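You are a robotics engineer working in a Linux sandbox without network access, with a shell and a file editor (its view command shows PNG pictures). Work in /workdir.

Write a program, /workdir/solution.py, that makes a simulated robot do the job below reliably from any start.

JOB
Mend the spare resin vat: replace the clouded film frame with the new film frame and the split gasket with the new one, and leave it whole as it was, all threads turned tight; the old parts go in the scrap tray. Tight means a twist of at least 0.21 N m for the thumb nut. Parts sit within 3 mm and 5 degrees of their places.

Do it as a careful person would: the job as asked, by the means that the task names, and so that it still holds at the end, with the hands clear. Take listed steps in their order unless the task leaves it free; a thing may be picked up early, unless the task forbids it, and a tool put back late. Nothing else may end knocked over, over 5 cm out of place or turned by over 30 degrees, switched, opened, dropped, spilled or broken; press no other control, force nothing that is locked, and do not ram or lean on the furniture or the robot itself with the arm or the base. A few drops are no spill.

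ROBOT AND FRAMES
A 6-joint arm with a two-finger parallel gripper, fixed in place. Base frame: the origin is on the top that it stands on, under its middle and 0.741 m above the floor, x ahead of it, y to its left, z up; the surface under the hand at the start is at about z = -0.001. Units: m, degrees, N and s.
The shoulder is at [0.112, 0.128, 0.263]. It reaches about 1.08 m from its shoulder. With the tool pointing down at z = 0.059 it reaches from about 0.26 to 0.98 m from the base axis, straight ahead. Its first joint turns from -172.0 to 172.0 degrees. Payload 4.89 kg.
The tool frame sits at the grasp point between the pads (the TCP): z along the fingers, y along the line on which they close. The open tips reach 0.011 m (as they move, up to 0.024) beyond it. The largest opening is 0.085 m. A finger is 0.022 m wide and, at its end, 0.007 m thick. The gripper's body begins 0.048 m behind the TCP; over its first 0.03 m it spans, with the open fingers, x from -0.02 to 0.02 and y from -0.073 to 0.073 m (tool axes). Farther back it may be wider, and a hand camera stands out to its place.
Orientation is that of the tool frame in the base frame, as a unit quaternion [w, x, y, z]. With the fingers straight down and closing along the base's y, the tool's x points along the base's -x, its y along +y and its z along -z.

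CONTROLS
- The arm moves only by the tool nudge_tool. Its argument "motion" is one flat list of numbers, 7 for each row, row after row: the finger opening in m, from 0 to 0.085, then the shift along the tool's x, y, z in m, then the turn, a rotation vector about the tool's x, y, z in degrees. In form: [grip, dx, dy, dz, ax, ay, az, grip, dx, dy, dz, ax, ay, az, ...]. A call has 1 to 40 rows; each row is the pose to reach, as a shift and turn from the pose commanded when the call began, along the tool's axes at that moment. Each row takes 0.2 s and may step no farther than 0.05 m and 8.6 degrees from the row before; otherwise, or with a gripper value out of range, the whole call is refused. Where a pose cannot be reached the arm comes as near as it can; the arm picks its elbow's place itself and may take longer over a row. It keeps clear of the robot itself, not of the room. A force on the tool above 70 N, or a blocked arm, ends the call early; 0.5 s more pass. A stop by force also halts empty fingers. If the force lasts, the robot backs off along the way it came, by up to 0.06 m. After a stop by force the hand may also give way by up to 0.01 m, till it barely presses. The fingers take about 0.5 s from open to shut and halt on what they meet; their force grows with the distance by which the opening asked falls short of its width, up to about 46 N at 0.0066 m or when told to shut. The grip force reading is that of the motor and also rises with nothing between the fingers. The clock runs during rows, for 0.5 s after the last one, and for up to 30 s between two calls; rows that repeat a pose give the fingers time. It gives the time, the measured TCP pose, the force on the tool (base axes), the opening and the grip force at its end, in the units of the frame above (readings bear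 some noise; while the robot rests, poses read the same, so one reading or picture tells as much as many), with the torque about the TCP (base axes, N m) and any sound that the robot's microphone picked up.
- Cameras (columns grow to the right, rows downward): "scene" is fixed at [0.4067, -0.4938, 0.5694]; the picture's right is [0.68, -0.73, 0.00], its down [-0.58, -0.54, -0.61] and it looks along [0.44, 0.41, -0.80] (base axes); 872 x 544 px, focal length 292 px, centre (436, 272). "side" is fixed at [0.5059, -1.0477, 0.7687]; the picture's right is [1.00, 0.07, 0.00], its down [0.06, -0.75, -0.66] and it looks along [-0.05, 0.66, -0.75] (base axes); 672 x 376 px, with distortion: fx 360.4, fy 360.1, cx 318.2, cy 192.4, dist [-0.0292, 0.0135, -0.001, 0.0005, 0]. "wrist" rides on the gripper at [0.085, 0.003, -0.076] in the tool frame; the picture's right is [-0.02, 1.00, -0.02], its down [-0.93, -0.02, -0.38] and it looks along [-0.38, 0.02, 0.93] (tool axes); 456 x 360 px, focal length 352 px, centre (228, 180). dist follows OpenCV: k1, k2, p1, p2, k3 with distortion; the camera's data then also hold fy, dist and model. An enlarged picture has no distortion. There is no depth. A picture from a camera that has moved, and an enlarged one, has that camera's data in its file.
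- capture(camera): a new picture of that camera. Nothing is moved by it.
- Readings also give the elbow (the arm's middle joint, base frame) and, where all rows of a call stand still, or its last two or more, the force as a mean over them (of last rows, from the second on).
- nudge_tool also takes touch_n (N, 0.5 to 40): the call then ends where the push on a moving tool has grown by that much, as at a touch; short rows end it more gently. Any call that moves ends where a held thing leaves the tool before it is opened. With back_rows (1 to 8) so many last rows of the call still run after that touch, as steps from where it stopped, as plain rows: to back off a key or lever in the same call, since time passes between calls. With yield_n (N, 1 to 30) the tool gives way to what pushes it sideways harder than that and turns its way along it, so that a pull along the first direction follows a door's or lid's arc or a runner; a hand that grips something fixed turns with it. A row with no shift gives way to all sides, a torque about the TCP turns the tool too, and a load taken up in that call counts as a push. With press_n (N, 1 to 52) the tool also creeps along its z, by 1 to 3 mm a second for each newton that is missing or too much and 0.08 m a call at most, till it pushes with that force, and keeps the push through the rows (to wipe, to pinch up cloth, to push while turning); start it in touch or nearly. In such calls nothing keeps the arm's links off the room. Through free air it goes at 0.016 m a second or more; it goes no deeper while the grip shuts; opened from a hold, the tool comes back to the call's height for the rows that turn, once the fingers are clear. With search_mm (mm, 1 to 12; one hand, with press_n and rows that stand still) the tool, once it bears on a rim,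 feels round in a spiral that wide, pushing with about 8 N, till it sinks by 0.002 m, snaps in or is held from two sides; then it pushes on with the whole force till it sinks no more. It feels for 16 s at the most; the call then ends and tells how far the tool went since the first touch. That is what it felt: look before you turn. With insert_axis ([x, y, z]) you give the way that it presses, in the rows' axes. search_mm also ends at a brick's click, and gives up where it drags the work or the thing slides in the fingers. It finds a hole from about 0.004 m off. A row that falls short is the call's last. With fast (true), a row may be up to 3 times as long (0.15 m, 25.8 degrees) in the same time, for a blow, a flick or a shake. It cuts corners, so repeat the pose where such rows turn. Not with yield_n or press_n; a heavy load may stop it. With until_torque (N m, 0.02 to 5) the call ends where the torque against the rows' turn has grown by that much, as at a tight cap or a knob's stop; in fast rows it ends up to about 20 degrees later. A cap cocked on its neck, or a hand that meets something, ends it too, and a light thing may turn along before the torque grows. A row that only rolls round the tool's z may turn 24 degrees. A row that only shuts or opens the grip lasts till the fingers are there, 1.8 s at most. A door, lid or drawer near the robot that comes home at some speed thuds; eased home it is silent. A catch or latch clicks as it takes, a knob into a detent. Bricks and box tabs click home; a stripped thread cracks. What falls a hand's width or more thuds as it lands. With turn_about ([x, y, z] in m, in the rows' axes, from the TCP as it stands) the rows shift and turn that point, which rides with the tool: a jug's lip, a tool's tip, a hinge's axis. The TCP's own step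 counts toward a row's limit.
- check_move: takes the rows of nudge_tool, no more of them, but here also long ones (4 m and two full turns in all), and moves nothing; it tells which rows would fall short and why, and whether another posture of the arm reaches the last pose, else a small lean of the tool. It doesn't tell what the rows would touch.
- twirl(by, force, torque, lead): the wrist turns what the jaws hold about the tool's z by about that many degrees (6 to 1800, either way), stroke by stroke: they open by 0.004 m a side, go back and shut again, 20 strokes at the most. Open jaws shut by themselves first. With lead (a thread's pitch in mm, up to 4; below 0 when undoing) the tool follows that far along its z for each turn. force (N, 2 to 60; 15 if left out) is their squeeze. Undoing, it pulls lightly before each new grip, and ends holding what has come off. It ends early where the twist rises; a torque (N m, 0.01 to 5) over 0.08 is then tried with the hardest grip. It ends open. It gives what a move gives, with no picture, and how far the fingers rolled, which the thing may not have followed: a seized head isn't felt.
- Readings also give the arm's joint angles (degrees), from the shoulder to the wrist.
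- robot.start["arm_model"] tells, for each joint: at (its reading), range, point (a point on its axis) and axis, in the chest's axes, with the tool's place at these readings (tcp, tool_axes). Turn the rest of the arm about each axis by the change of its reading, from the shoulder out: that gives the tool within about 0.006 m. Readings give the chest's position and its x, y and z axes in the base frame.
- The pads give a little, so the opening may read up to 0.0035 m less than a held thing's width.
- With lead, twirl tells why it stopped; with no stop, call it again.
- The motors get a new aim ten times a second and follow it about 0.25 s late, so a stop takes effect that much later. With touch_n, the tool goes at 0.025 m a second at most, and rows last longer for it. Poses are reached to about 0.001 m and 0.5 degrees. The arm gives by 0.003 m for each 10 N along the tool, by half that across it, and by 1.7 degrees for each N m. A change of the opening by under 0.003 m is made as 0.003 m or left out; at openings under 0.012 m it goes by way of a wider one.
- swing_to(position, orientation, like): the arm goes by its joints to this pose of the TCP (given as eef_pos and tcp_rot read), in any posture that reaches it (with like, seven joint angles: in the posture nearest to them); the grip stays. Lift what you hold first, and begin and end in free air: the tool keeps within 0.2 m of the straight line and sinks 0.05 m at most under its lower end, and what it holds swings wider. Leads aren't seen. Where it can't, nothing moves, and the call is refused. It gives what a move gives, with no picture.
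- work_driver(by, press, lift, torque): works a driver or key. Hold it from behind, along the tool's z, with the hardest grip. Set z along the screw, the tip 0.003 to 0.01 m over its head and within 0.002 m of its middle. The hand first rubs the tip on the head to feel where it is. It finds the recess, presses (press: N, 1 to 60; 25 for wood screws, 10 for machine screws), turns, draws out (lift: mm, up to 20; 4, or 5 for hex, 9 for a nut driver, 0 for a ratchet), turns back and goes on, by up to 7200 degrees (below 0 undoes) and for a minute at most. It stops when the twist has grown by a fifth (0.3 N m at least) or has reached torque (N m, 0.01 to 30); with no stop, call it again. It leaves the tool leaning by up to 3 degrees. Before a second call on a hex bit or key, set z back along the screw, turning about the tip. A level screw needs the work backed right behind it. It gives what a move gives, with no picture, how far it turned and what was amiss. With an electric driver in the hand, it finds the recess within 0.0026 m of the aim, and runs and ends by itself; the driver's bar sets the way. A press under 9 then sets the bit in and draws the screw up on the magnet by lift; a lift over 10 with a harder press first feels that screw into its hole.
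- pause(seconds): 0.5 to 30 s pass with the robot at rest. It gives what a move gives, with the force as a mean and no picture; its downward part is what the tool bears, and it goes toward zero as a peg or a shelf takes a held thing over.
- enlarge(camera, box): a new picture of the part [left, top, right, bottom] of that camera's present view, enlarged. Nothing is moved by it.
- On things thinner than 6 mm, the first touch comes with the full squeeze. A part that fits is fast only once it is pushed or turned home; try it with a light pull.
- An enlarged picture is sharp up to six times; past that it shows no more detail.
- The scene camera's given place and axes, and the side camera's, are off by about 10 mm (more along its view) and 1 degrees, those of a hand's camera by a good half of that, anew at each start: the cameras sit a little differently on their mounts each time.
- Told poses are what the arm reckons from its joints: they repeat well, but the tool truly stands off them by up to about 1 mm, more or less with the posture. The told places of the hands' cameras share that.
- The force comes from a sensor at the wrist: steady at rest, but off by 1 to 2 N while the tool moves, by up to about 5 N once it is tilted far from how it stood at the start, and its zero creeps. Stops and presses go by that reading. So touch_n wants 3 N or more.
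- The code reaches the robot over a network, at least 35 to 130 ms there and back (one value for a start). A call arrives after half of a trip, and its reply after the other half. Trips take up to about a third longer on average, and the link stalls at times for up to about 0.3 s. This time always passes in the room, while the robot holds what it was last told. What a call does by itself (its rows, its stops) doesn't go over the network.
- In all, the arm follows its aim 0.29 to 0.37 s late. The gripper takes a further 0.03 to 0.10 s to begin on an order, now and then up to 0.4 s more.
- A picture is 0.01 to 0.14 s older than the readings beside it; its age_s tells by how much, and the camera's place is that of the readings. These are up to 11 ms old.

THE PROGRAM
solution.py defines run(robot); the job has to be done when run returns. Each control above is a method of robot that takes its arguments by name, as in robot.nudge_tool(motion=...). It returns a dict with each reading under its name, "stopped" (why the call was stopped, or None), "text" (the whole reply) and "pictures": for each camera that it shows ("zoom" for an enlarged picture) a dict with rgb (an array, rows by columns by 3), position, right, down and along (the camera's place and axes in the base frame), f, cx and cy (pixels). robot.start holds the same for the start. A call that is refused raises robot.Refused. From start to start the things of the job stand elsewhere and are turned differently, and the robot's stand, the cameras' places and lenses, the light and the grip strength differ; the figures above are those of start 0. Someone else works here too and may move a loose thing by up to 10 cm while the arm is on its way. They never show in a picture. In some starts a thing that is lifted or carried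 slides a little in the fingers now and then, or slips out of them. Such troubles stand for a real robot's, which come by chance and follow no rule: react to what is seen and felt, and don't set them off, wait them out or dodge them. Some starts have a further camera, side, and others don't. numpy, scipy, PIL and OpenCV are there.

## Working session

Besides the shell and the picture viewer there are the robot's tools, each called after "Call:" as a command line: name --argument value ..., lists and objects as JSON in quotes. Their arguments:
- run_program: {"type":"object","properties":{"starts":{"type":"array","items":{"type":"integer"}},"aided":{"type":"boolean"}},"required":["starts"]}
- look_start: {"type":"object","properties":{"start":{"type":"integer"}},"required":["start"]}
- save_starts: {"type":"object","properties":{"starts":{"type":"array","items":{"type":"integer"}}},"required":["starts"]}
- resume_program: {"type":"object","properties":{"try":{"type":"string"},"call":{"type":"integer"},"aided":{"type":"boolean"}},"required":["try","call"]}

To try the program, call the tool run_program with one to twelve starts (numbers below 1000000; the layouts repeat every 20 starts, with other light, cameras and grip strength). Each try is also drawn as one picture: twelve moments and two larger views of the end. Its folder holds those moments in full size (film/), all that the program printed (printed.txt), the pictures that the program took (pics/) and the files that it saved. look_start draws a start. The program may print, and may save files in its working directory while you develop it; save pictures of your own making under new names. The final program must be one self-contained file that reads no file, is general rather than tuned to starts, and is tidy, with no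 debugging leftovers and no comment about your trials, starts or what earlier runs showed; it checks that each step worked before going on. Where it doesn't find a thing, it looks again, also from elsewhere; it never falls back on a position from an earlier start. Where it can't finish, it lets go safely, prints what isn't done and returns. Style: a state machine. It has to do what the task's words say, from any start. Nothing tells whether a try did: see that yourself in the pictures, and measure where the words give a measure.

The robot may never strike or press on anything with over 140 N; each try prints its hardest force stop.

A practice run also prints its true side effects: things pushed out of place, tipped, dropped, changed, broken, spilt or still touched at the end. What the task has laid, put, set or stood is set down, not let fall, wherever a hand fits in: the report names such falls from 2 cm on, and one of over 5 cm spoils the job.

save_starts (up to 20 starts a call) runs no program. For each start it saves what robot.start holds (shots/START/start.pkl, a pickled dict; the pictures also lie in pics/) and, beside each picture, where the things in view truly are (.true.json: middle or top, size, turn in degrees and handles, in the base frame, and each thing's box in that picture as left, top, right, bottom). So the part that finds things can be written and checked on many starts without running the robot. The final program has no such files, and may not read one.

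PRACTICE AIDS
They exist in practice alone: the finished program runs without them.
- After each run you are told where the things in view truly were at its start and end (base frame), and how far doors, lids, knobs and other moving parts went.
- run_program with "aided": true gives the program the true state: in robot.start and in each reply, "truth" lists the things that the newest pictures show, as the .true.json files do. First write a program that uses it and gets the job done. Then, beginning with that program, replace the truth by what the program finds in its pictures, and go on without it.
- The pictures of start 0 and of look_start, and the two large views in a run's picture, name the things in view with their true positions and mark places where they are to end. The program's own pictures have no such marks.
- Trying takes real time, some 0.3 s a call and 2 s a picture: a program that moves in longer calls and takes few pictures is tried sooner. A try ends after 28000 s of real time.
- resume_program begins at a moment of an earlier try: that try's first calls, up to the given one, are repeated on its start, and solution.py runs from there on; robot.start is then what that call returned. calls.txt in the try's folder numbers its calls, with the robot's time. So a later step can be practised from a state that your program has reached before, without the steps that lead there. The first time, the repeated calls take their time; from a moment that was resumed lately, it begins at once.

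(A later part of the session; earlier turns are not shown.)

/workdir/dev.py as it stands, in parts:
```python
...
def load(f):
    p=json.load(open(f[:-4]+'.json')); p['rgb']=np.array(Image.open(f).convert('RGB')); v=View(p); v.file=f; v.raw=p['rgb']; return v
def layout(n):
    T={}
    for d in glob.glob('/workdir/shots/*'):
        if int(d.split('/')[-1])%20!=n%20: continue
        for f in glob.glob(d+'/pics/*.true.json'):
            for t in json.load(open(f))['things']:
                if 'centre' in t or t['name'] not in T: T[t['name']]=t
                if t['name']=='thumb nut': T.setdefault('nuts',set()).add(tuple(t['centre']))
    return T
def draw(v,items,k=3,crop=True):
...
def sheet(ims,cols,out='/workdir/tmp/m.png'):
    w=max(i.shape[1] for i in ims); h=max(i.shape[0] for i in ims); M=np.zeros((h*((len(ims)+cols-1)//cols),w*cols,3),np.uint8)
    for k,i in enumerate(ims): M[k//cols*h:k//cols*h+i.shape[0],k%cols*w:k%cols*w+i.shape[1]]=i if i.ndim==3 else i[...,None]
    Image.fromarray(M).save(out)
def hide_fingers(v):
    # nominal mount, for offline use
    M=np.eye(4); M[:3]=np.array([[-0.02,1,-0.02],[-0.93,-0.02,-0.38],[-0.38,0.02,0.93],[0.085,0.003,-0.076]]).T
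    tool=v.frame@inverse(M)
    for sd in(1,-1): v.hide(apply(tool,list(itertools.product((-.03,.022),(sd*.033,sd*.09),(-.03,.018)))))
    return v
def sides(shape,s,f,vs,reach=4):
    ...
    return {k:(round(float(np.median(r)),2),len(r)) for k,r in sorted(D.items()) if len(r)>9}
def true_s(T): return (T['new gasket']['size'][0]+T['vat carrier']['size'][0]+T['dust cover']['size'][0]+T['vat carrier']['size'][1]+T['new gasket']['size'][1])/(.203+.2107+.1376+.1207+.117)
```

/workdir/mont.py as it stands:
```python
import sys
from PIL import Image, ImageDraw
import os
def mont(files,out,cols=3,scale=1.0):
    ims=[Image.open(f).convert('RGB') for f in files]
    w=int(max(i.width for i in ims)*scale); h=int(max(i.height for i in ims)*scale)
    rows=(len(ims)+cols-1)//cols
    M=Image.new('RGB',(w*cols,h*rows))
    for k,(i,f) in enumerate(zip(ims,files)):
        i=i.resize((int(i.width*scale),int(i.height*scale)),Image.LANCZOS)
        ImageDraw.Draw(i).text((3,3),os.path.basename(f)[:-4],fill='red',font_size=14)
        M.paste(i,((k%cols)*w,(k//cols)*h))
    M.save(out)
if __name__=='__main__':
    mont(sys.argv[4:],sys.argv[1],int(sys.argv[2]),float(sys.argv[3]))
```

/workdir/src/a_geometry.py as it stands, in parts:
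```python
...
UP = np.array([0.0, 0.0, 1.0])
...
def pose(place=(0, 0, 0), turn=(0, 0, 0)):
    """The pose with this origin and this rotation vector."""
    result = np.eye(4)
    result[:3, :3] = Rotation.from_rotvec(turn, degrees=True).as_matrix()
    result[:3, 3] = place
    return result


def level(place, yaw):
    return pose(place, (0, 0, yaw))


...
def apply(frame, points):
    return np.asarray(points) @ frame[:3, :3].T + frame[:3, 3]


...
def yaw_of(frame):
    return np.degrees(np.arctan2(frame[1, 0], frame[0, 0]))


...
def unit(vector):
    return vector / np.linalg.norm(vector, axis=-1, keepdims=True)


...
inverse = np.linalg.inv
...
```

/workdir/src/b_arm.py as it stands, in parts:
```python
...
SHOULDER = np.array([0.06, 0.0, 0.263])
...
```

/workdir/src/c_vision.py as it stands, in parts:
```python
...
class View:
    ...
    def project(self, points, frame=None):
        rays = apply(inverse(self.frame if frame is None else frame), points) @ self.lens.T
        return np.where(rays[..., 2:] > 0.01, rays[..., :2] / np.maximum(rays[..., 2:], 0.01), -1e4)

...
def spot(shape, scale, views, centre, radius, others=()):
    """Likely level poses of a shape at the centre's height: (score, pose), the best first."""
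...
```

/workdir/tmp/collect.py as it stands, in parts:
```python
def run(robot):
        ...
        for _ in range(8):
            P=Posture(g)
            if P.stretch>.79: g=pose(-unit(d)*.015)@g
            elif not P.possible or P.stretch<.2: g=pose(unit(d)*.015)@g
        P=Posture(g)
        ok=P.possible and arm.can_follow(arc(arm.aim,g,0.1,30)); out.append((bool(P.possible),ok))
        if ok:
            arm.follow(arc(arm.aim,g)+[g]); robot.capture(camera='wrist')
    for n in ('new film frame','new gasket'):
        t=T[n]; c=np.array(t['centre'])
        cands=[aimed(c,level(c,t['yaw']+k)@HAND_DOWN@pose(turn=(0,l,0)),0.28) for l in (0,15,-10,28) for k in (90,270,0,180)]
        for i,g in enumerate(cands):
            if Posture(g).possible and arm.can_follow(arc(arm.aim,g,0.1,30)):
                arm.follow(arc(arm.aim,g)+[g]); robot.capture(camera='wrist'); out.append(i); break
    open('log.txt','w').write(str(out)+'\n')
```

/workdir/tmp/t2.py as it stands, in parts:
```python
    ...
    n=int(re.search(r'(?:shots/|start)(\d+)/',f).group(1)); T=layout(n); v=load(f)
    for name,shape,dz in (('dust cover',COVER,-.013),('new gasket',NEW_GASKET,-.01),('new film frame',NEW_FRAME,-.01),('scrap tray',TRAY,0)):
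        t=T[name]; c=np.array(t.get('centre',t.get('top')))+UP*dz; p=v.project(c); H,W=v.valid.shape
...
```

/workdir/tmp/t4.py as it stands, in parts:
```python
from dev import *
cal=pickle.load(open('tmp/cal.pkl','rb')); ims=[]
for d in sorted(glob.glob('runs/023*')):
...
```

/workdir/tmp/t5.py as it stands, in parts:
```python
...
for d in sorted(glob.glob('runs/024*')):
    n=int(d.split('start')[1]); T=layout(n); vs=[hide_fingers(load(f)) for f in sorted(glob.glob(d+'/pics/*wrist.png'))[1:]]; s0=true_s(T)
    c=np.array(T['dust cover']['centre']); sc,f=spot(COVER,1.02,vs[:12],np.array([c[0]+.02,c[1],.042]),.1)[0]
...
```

View /workdir/tmp/m.png

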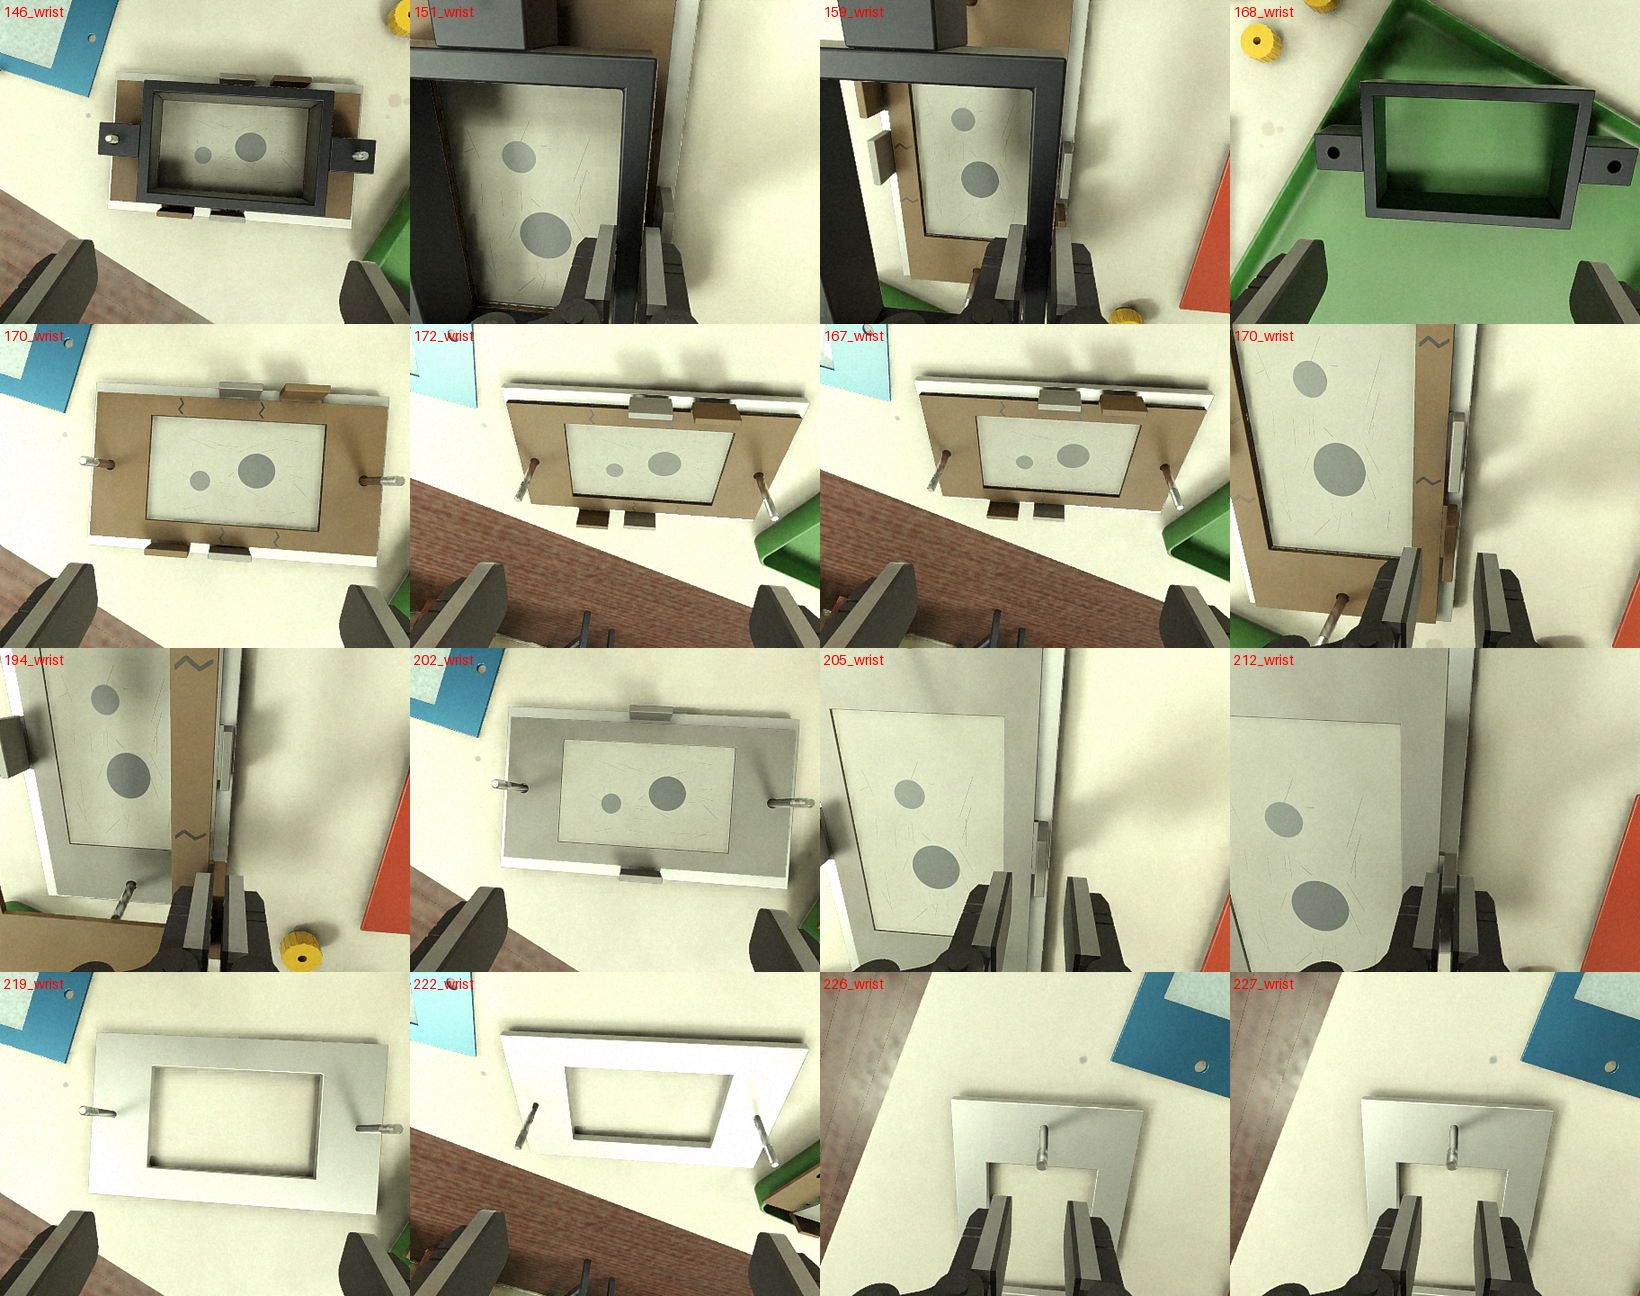

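```bash
cd /workdir && cat > tmp/t6.py <<'E'
from dev import *
f0,s,E=pickle.load(open('tmp/cal24.pkl','rb'))[10]; s=1.0
c=np.array([.589,.155,-.002]); ims=[]
for fn,sh,z in (('007_start10/pics/146',BODY,.0156),('007_start10/pics/170',OLD_GASKET,.0128),('007_start10/pics/172',OLD_GASKET,.0128),('008_start10/pics/202',OLD_FRAME,.010),('008_start10/pics/219',CARRIER,0),('008_start10/pics/222',CARRIER,0)):
    v=hide_fingers(load('runs/'+fn+'_wrist.png')); v.frame=v.frame@E
    t=time.time(); C=spot(sh,s,[v],c+UP*z+[.02,.01,0],.12); t=time.time()-t
    print(fn,round(t,2),[(round(float(a),2),((b[:2,3]-c[:2])*1000).round(),yaw_of(b).round()) for a,b in C])
    g,sg,_,sup=fit(sh,s,C[0][1],[v]); print('   ',((g[:3,3]-c)*1000).round(1),round(yaw_of(g),2),round(sup,2),sides(sh,s,g,[v]))
    ims.append(draw(v,[(sh,s,g)],2))
sheet(ims,2)
print(f0[:3,3],yaw_of(f0))
E
./py tmp/t6.py
```

```text
007_start10/pics/146 0.08 [(0.64, array([0., 2.]), np.float64(40.0)), (0.25, array([-80.,  42.]), np.float64(36.0)), (0.24, array([88., 90.]), np.float64(68.0)), (0.2, array([120.,   2.]), np.float64(148.0))]
    [-0.5 -0.1 15.6] 38.75 0.54 {('x', -61.5, 0.0): (0.72, 30), ('x', 69.0, 33.0): (0.92, 25), ('x', 101.5, 33.0): (-0.12, 12), ('y', -37.5, 0.0): (0.26, 24), ('y', 12.5, 33.0): (-0.15, 27), ('y', 45.0, 33.0): (0.84, 41)}
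007_start10/pics/170 0.09 [(0.77, array([0., 2.]), np.float64(40.0)), (0.28, array([124., 102.]), np.float64(36.0)), (0.2, array([-152.,  -66.]), np.float64(36.0)), (0.18, array([-12., 142.]), np.float64(108.0))]
    [-0.5  0.2 12.8] 38.9 0.73 {('x', -61.5, 0.0): (0.27, 36), ('x', 101.5, 2.7): (0.33, 46), ('y', -53.5, 0.0): (1.4, 11), ('y', -37.5, 0.0): (0.25, 48), ('y', 51.5, 2.7): (0.4, 31), ('y', 58.5, 21.0): (-0.0, 14)}
007_start10/pics/172 0.09 [(0.45, array([  88., -162.]), np.float64(4.0)), (0.34, array([ -32., -186.]), np.float64(12.0)), (0.27, array([ 8., 10.]), np.float64(64.0)), (0.16, array([220.,  62.]), np.float64(16.0))]
    [  91.  -162.4   12.8] 9.79 0.18 {('y', -37.5, 0.0): (4.38, 14), ('y', 51.5, 0.0): (0.87, 18), ('y', 51.5, 2.7): (3.17, 16), ('y', 58.5, 0.0): (-3.61, 13)}
008_start10/pics/202 0.8 [(0.58, array([0., 2.]), np.float64(40.0))]
    [-0.7  0.5 10. ] 39.09 0.86 {('x', -61.5, 0.0): (-0.34, 36), ('x', 101.5, 2.7): (0.57, 47), ('y', -53.5, 0.0): (-1.0, 14), ('y', -37.5, 0.0): (-0.12, 48), ('y', 51.5, 2.7): (0.61, 41), ('y', 58.5, 21.0): (0.27, 14)}
008_start10/pics/219 0.76 [(0.54, array([-2.,  0.]), np.float64(38.0)), (0.17, array([ 36., -96.]), np.float64(38.0)), (0.17, array([-88.,  92.]), np.float64(40.0))]
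    [-0.9  0.3  0. ] 38.9 0.62 {('x', -61.5, 4.0): (-1.94, 36), ('x', 105.5, 10.0): (-0.37, 43), ('y', -37.5, 4.0): (-1.19, 48), ('y', 60.5, 10.0): (-0.36, 41)}
008_start10/pics/222 0.76 [(0.65, array([-2.,  0.]), np.float64(40.0)), (0.2, array([ -24., -198.]), np.float64(12.0))]
    [-1.3  0.5  0. ] 38.97 0.7 {('x', -61.5, 4.0): (-2.09, 34), ('x', 105.5, 10.0): (-0.26, 45), ('y', -37.5, 4.0): (0.66, 24), ('y', -37.5, 10.0): (0.29, 24), ('y', 60.5, 4.0): (-0.01, 24), ('y', 60.5, 10.0): (-0.27, 21)}
[0.5886 0.1546 0.0402] 38.70360191033914
```

View /workdir/tmp/m.png

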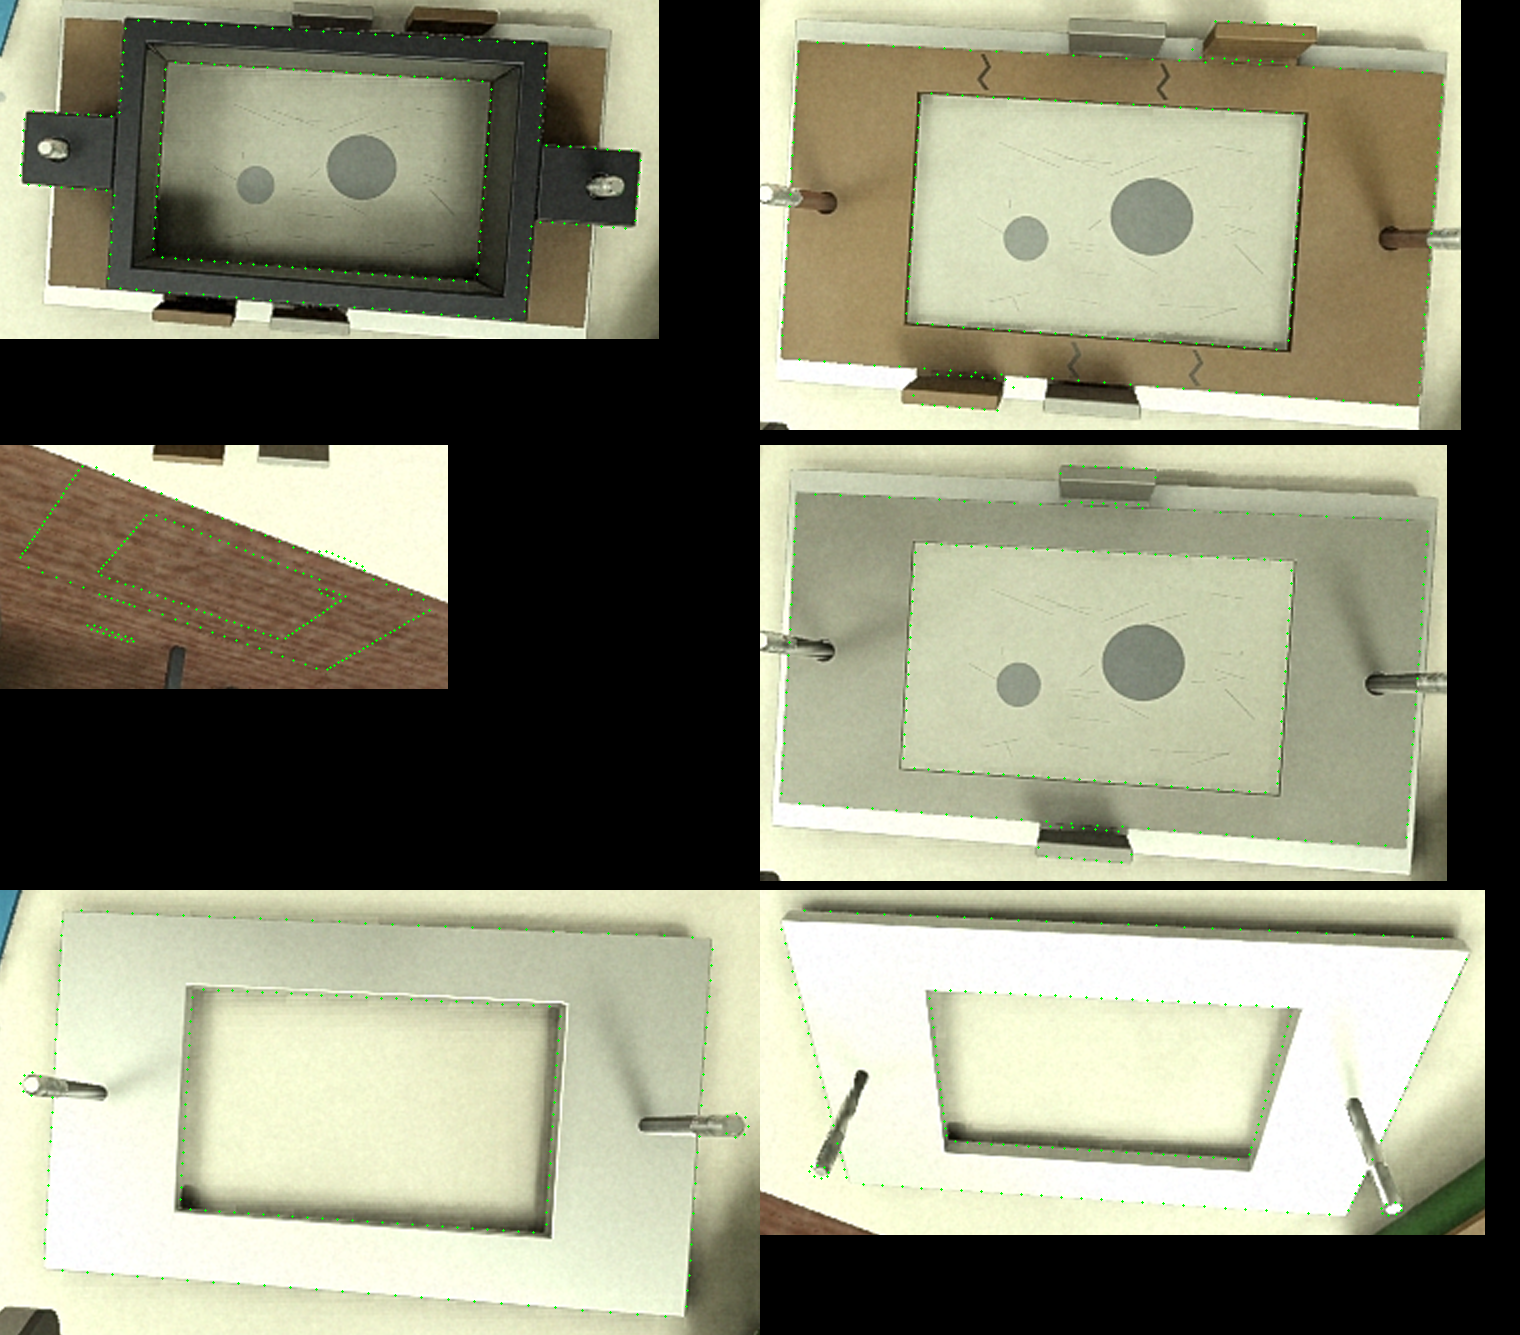

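```bash
cd /workdir && nproc && cat > tmp/ov.py <<'E'
from dev import *
ims=[]
for n in range(20):
    T=layout(n); im=np.full((360,360,3),255,np.uint8)
    P=lambda p:(int(180-p[1]*170),int(240-p[0]*170))
    for r in (.26,.87): cv2.circle(im,P((.06,0)),int(r*170),(200,200,200),1)
    cv2.circle(im,P((.06,0)),12,(0,0,0),-1)
    for name,col in (('vat carrier',(0,0,0)),('new film frame',(0,0,255)),('new gasket',(255,80,0)),('scrap tray',(0,160,0)),('leaflet',(200,0,200))):
        if name not in T: continue
        t=T[name]; c=t.get('centre',t.get('top')); h=np.array(t['size'][:2])/2
        pts=apply(level(c,t['yaw']),[(a*h[0],b*h[1],0) for a,b in((1,1),(1,-1),(-1,-1),(-1,1))])
        cv2.polylines(im,[np.array([P(p) for p in pts])],True,col,1,cv2.LINE_AA)
    others=[k for k in T if k not in('vat carrier','new film frame','new gasket','scrap tray','leaflet','nuts','thumb nut','vat body','dust cover','split gasket','clouded film frame')]
    if 'leaflet' in T:
        L=T['leaflet']; Fi=inverse(level(L['centre'],L['yaw']))
        print(n,L['size'],L.get('tilt'),{k[:9]:apply(Fi,T[k].get('centre',T[k].get('top')))[:2].round(2).tolist() for k in('vat carrier','new gasket','new film frame','scrap tray') if k in T},'robot',apply(Fi,SHOULDER)[:2].round(2),others)
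    cv2.putText(im,str(n),(5,20),0,.7,(0,0,0),2); ims.append(im)
sheet(ims,5)
E
./py tmp/ov.py
```

```text
2
0 [0.395, 0.181, 0.249] 0 {'vat carri': [-0.04, -0.23], 'new gaske': [-0.18, -0.22], 'new film ': [-0.13, -0.36], 'scrap tra': [0.4, -0.26]} robot [-0.46 -0.29] []
1 [0.438, 0.201, 0.276] 0 {'vat carri': [-0.1, -0.35], 'new gaske': [-0.24, -0.26], 'new film ': [-0.22, -0.41], 'scrap tra': [0.33, -0.32]} robot [-0.53 -0.3 ] []
2 [0.394, 0.181, 0.249] 0 {'vat carri': [-0.15, -0.28], 'new gaske': [-0.35, -0.18], 'new film ': [-0.32, -0.33], 'scrap tra': [0.18, -0.35]} robot [ 0.47 -0.15] []
3 [0.443, 0.203, 0.28] 0 {'vat carri': [0.1, -0.36], 'new gaske': [-0.06, -0.2], 'new film ': [-0.05, -0.35], 'scrap tra': [0.46, -0.2]} robot [-0.36 -0.41] []
4 [0.419, 0.192, 0.265] 0 {'vat carri': [-0.05, -0.36], 'new gaske': [-0.26, -0.35], 'new film ': [-0.2, -0.49], 'scrap tra': [0.21, -0.34]} robot [-0.66 -0.51] []
6 [0.413, 0.19, 0.261] 0 {'vat carri': [-0.09, -0.27], 'new gaske': [-0.3, -0.15], 'new film ': [-0.35, -0.29], 'scrap tra': [0.27, -0.4]} robot [ 0.59 -0.22] []
8 [0.422, 0.193, 0.266] 0 {'vat carri': [-0.12, -0.43], 'new gaske': [-0.24, -0.17], 'new film ': [-0.27, -0.32], 'scrap tra': [0.19, -0.38]} robot [-0.58 -0.13] []
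9 [0.43, 0.197, 0.272] 0 {'vat carri': [-0.37, -0.3], 'new gaske': [-0.4, -0.07], 'new film ': [-0.47, -0.19], 'scrap tra': [0.0, -0.33]} robot [ 0.31 -0.48] []
11 [0.45, 0.206, 0.284] 0 {'vat carri': [-0.19, -0.43], 'new gaske': [-0.19, -0.23], 'new film ': [-0.19, -0.38], 'scrap tra': [0.33, -0.33]} robot [-0.47 -0.46] []
12 [0.406, 0.186, 0.256] 0 {'vat carri': [-0.31, -0.3], 'new gaske': [-0.45, -0.17], 'new film ': [-0.44, -0.32], 'scrap tra': [0.14, -0.35]} robot [-0.72 -0.4 ] []
13 [0.427, 0.196, 0.269] 0 {'vat carri': [-0.13, -0.27], 'new gaske': [-0.35, -0.17], 'new film ': [-0.35, -0.32], 'scrap tra': [0.25, -0.35]} robot [ 0.54 -0.26] []
14 [0.447, 0.205, 0.282] 0 {'vat carri': [0.06, -0.4], 'new gaske': [-0.25, -0.2], 'new film ': [-0.24, -0.35], 'scrap tra': [0.36, -0.3]} robot [ 0.59 -0.14] []
16 [0.424, 0.195, 0.268] 0 {'vat carri': [0.01, -0.37], 'new gaske': [-0.23, -0.21], 'new film ': [-0.26, -0.36], 'scrap tra': [0.37, -0.28]} robot [ 0.66 -0.04] []
17 [0.409, 0.188, 0.258] 0 {'vat carri': [-0.1, -0.35], 'new gaske': [-0.41, -0.28], 'new film ': [-0.36, -0.42], 'scrap tra': [0.22, -0.29]} robot [ 0.42 -0.08] []
19 [0.423, 0.194, 0.267] 0 {'vat carri': [-0.02, -0.44], 'new gaske': [-0.28, -0.31], 'new film ': [-0.29, -0.46], 'scrap tra': [0.3, -0.32]} robot [ 0.55 -0.16] []
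```

View /workdir/tmp/m.png

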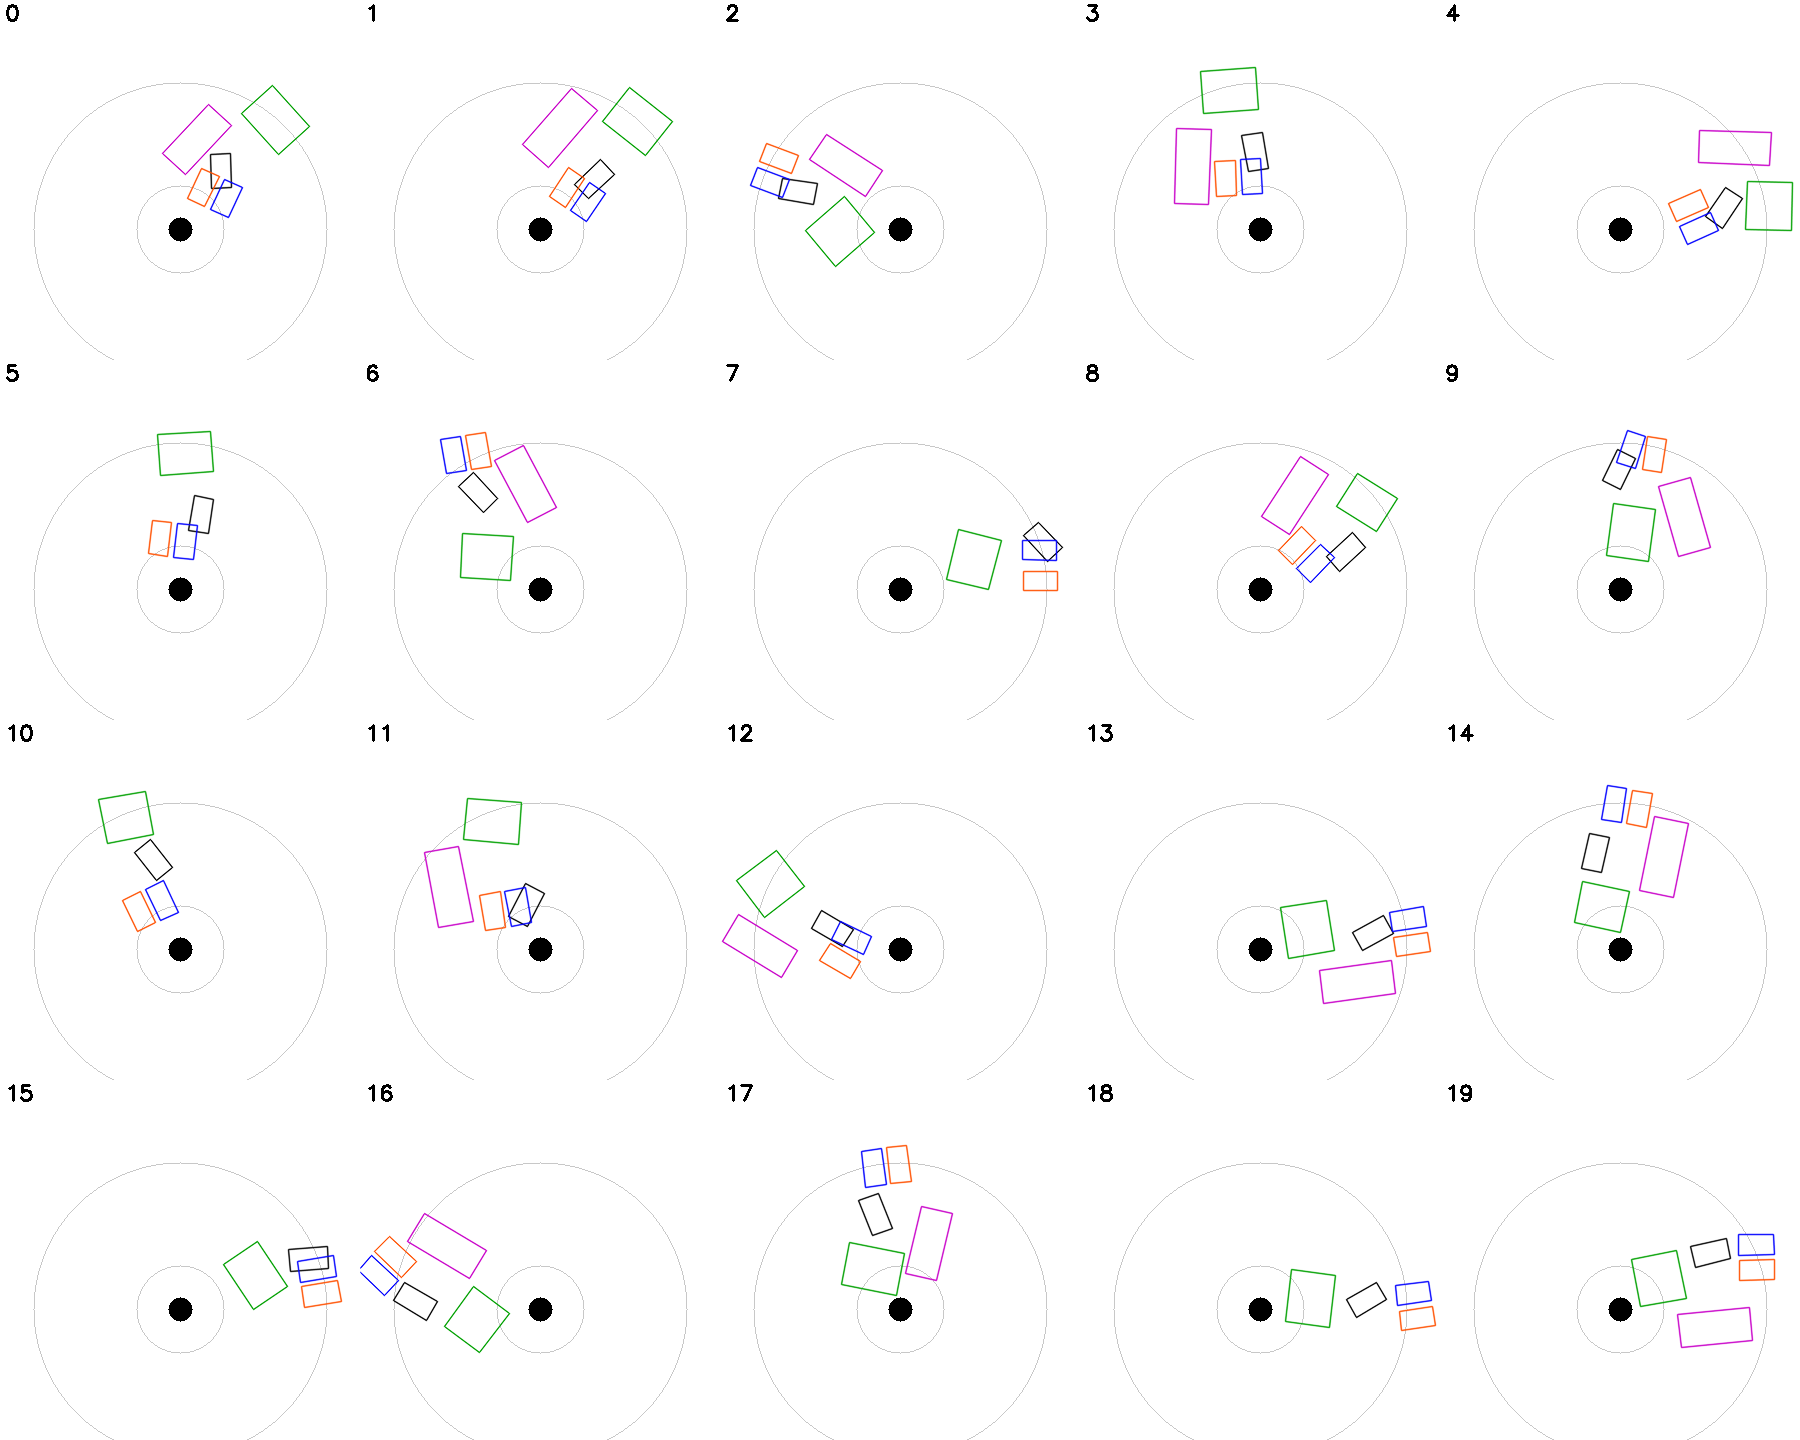

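```bash
cd /workdir && python3 mont.py tmp/m.png 6 0.62 runs/024_start13/pics/*wrist.png && cat > tmp/t7.py <<'E'
from dev import *
def standing_points(views):
    sift=cv2.SIFT_create(contrastThreshold=0.03); feats=[]
    for v in views:
        g=np.clip(v.rgb.mean(2)*200,0,255).astype(np.uint8)
        k,d=sift.detectAndCompute(g,v.valid.astype(np.uint8)); 
        if len(k)>5: feats.append((v,np.array([p.pt for p in k]),d))
    pts=[]
    for (a,pa,da),(b,pb,db) in itertools.combinations(feats,2):
        m=cv2.BFMatcher(crossCheck=True).match(da,db); m=[x for x in m if x.distance<250]
        if not m: continue
        xa,xb=pa[[x.queryIdx for x in m]],pb[[x.trainIdx for x in m]]
        X=cv2.triangulatePoints(a.lens@inverse(a.frame)[:3],b.lens@inverse(b.frame)[:3],xa.T,xb.T); X=(X[:3]/X[3]).T
        ok=(np.linalg.norm(a.project(X)-xa,axis=1)<1)&(np.linalg.norm(b.project(X)-xb,axis=1)<1)
        pts.append(X[ok])
    return np.vstack(pts)
C=pickle.load(open('tmp/cal.pkl','rb')); C.update(pickle.load(open('tmp/cal24.pkl','rb'))); ims=[]
for d in sorted(glob.glob('runs/02[34]*')):
    n=int(d.split('start')[1]); T=layout(n); vs=[hide_fingers(load(f)) for f in sorted(glob.glob(d+'/pics/*wrist.png'))[1:]]
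    E=C[n][2]
    for v in vs: v.frame=v.frame@E
    t=time.time(); X=standing_points(vs[:-2]); t=time.time()-t
    if 'leaflet' in T: L=T['leaflet']; F=level(np.array(L['centre'])*[1,1,0],L['yaw'])
    else: F=level(np.array(T['vat carrier']['centre'])*[1,1,0],T['new gasket']['yaw'])@pose((0,.3,0))
    Y=apply(inverse(F),X[(X[:,2]>-.03)&(X[:,2]<.35)]); im=np.full((300,600,3),255,np.uint8)
    for p in Y:
        col=(255,0,0) if p[2]>.085 else (0,0,0)
        cv2.circle(im,(int(150+p[0]*300),int(100-p[1]*300)),1,col,-1); 
        if abs(p[0])<.25: cv2.circle(im,(int(500+p[1]*600),int(250-p[2]*600)),1,col,-1)
    cv2.rectangle(im,(150-63,100-29),(150+63,100+29),(0,0,255)); cv2.rectangle(im,(500-58,250),(500+58,250-160),(0,0,255)); cv2.putText(im,str(n),(5,20),0,.7,(0,0,0),2)
    print(n,len(X),(Y[:,2]>.085).sum(),round(t,1)); ims.append(im)
sheet(ims,3,'tmp/m2.png')
E
./py tmp/t7.py
```

```text
11 1552 37 0.5
15 3756 208 0.9
2 4019 593 1.0
36 2048 60 0.5
7 2417 78 0.6
9 3280 88 0.7
10 2323 68 0.6
13 3974 790 1.0
27 2341 125 0.6
8 4782 205 1.3
```

View /workdir/tmp/m.png

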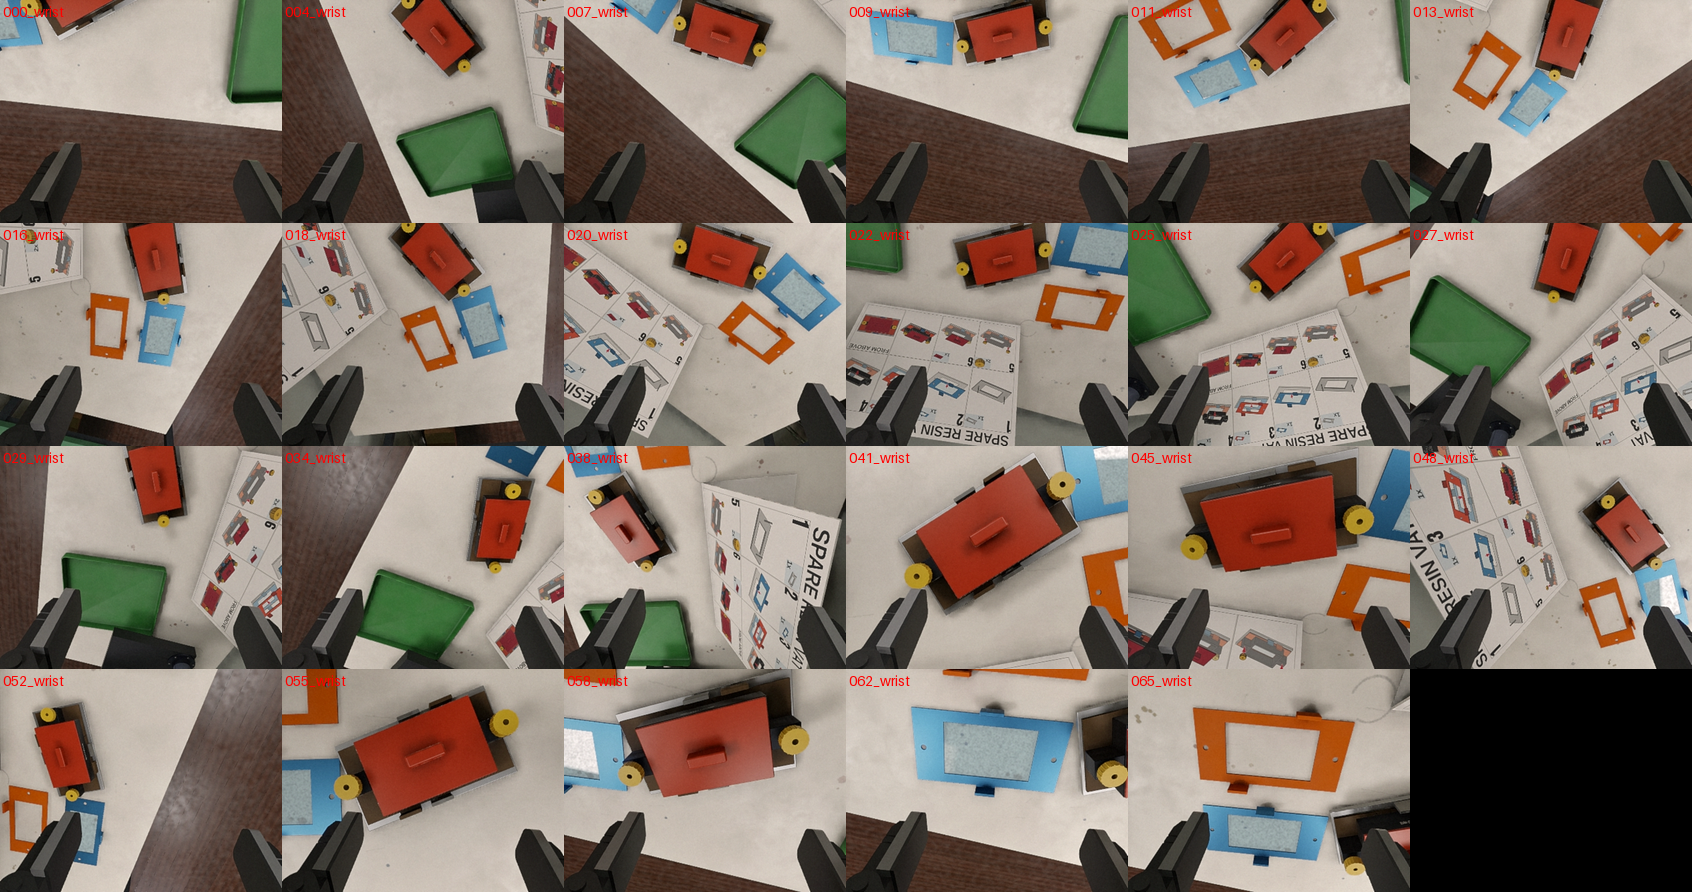

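View /workdir/tmp/m2.png

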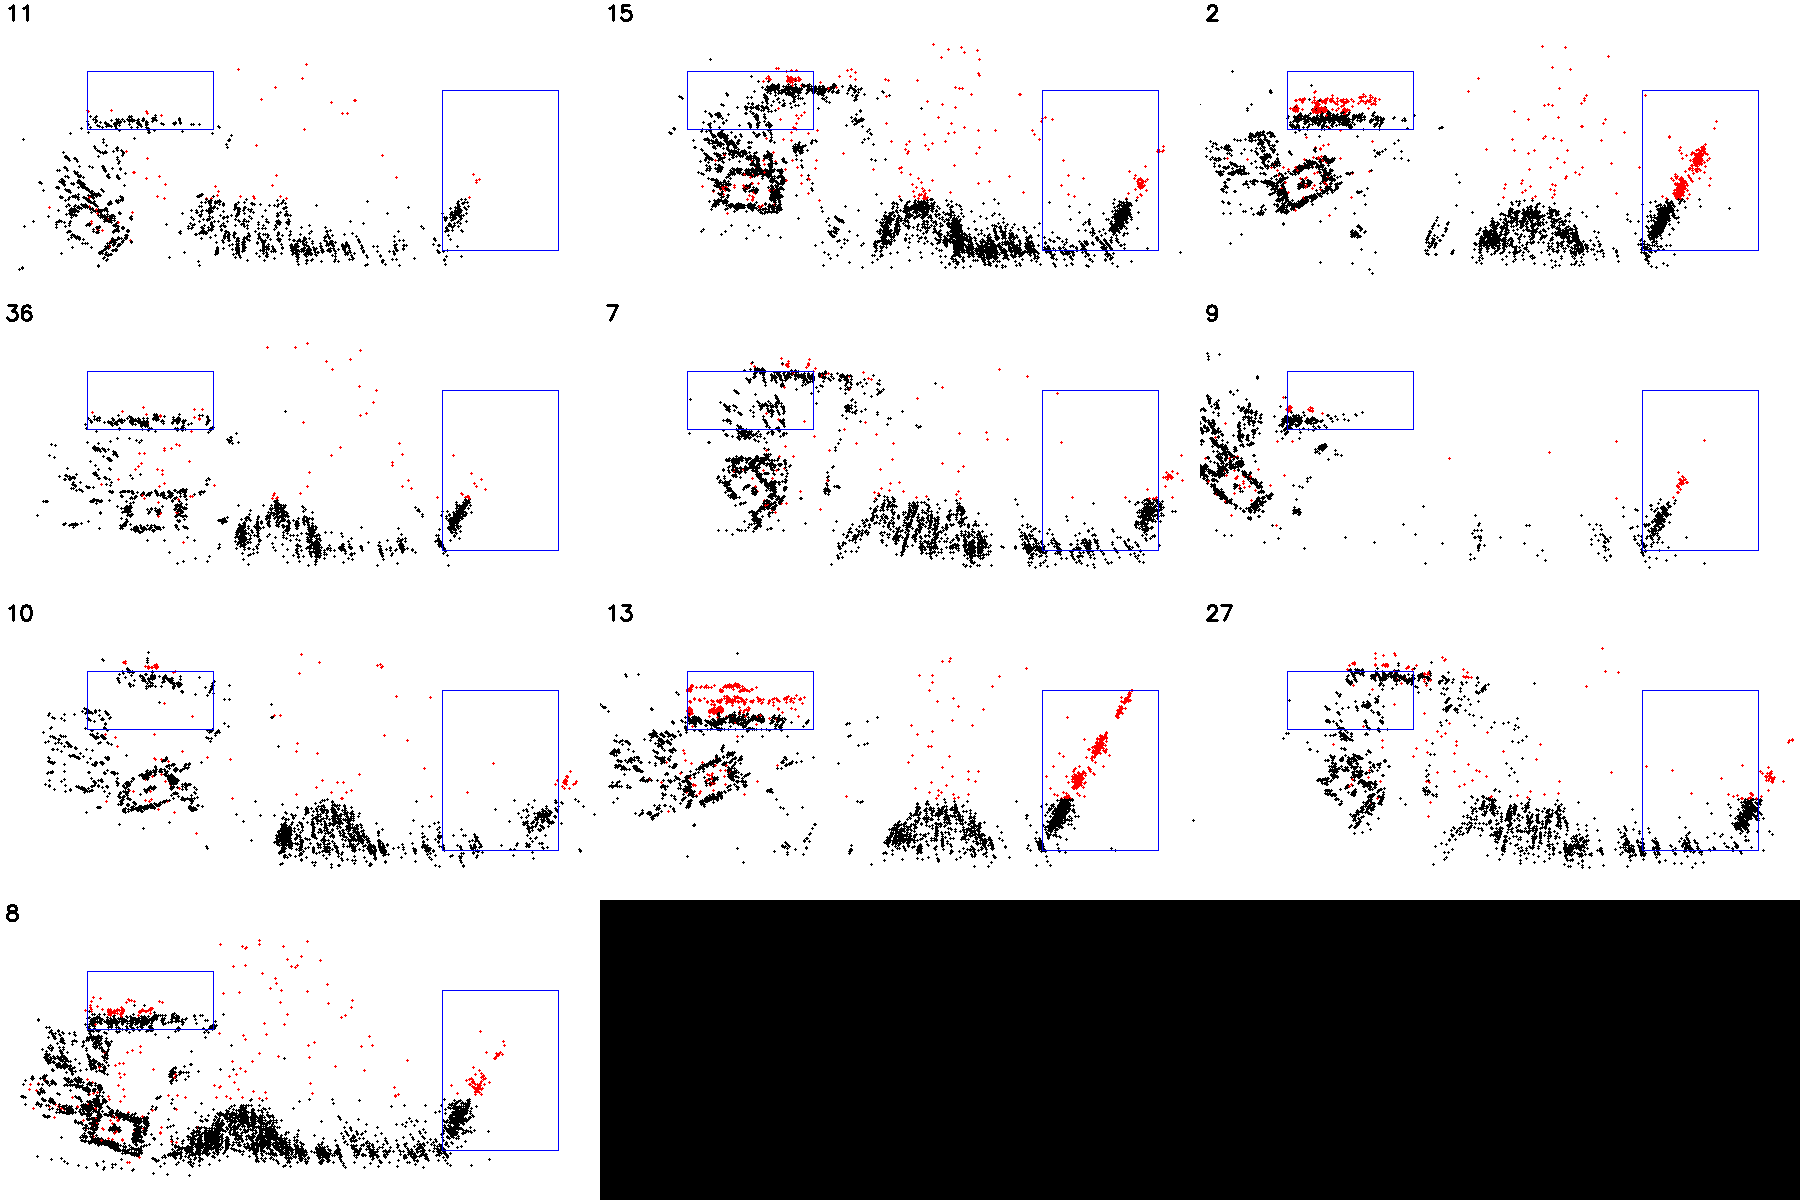

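```bash
cd /workdir && cat > tmp/ov2.py <<'E'
from dev import *
ims=[]
for n in (2,3,5,8,9,7,11,15,0,1,4,12):
    T=layout(n); s=true_s(T); im=np.full((420,420,3),255,np.uint8); V=T['vat carrier']; Fi=inverse(level(V['centre'],V['yaw']))
    P=lambda p:(lambda q:(int(210+q[0]*700),int(210-q[1]*700)))(apply(Fi,p))
    def rect(F,h,col,c=(0,0),w=1): cv2.polylines(im,[np.array([P(p) for p in apply(F,[(c[0]+a*h[0],c[1]+b*h[1],0) for a,b in((1,1),(1,-1),(-1,-1),(-1,1))])])],True,col,w,cv2.LINE_AA)
    for name,sh,col in (('vat carrier',CARRIER,(0,0,0)),('new film frame',NEW_FRAME,(0,0,255)),('new gasket',NEW_GASKET,(255,80,0))):
        F=level(T[name]['centre'],T[name]['yaw'])
        for so in sh.solids:
            if len(so.half)==2: rect(F,s*np.array(so.half),col,s*np.array(so.centre))
            if so.window: rect(F,s*np.array(so.window),col)
    for f in FEET: cv2.circle(im,P(apply(inverse(Fi),f*s)),4,(0,0,0),-1)
    for name,col in(('scrap tray',(0,160,0)),('leaflet',(200,0,200))):
        if name in T: t=T[name]; rect(level(t.get('centre',t.get('top')),t['yaw']),np.array(t['size'])/2,col)
    d=unit((SHOULDER-V['centre'])*[1,1,0]); cv2.arrowedLine(im,P(V['centre']+d*.22),P(V['centre']+d*.29),(0,0,0),2)
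    cv2.putText(im,f"{n} r={np.linalg.norm((SHOULDER-V['centre'])[:2]):.2f} tilt {V['tilt']} {T['new film frame']['tilt']} {T['new gasket']['tilt']}",(5,20),0,.6,(0,0,0),2); im[:,-1]=0; im[-1]=0; ims.append(im)
sheet(ims,4)
E
./py tmp/ov2.py
```

```text
(no output)
```

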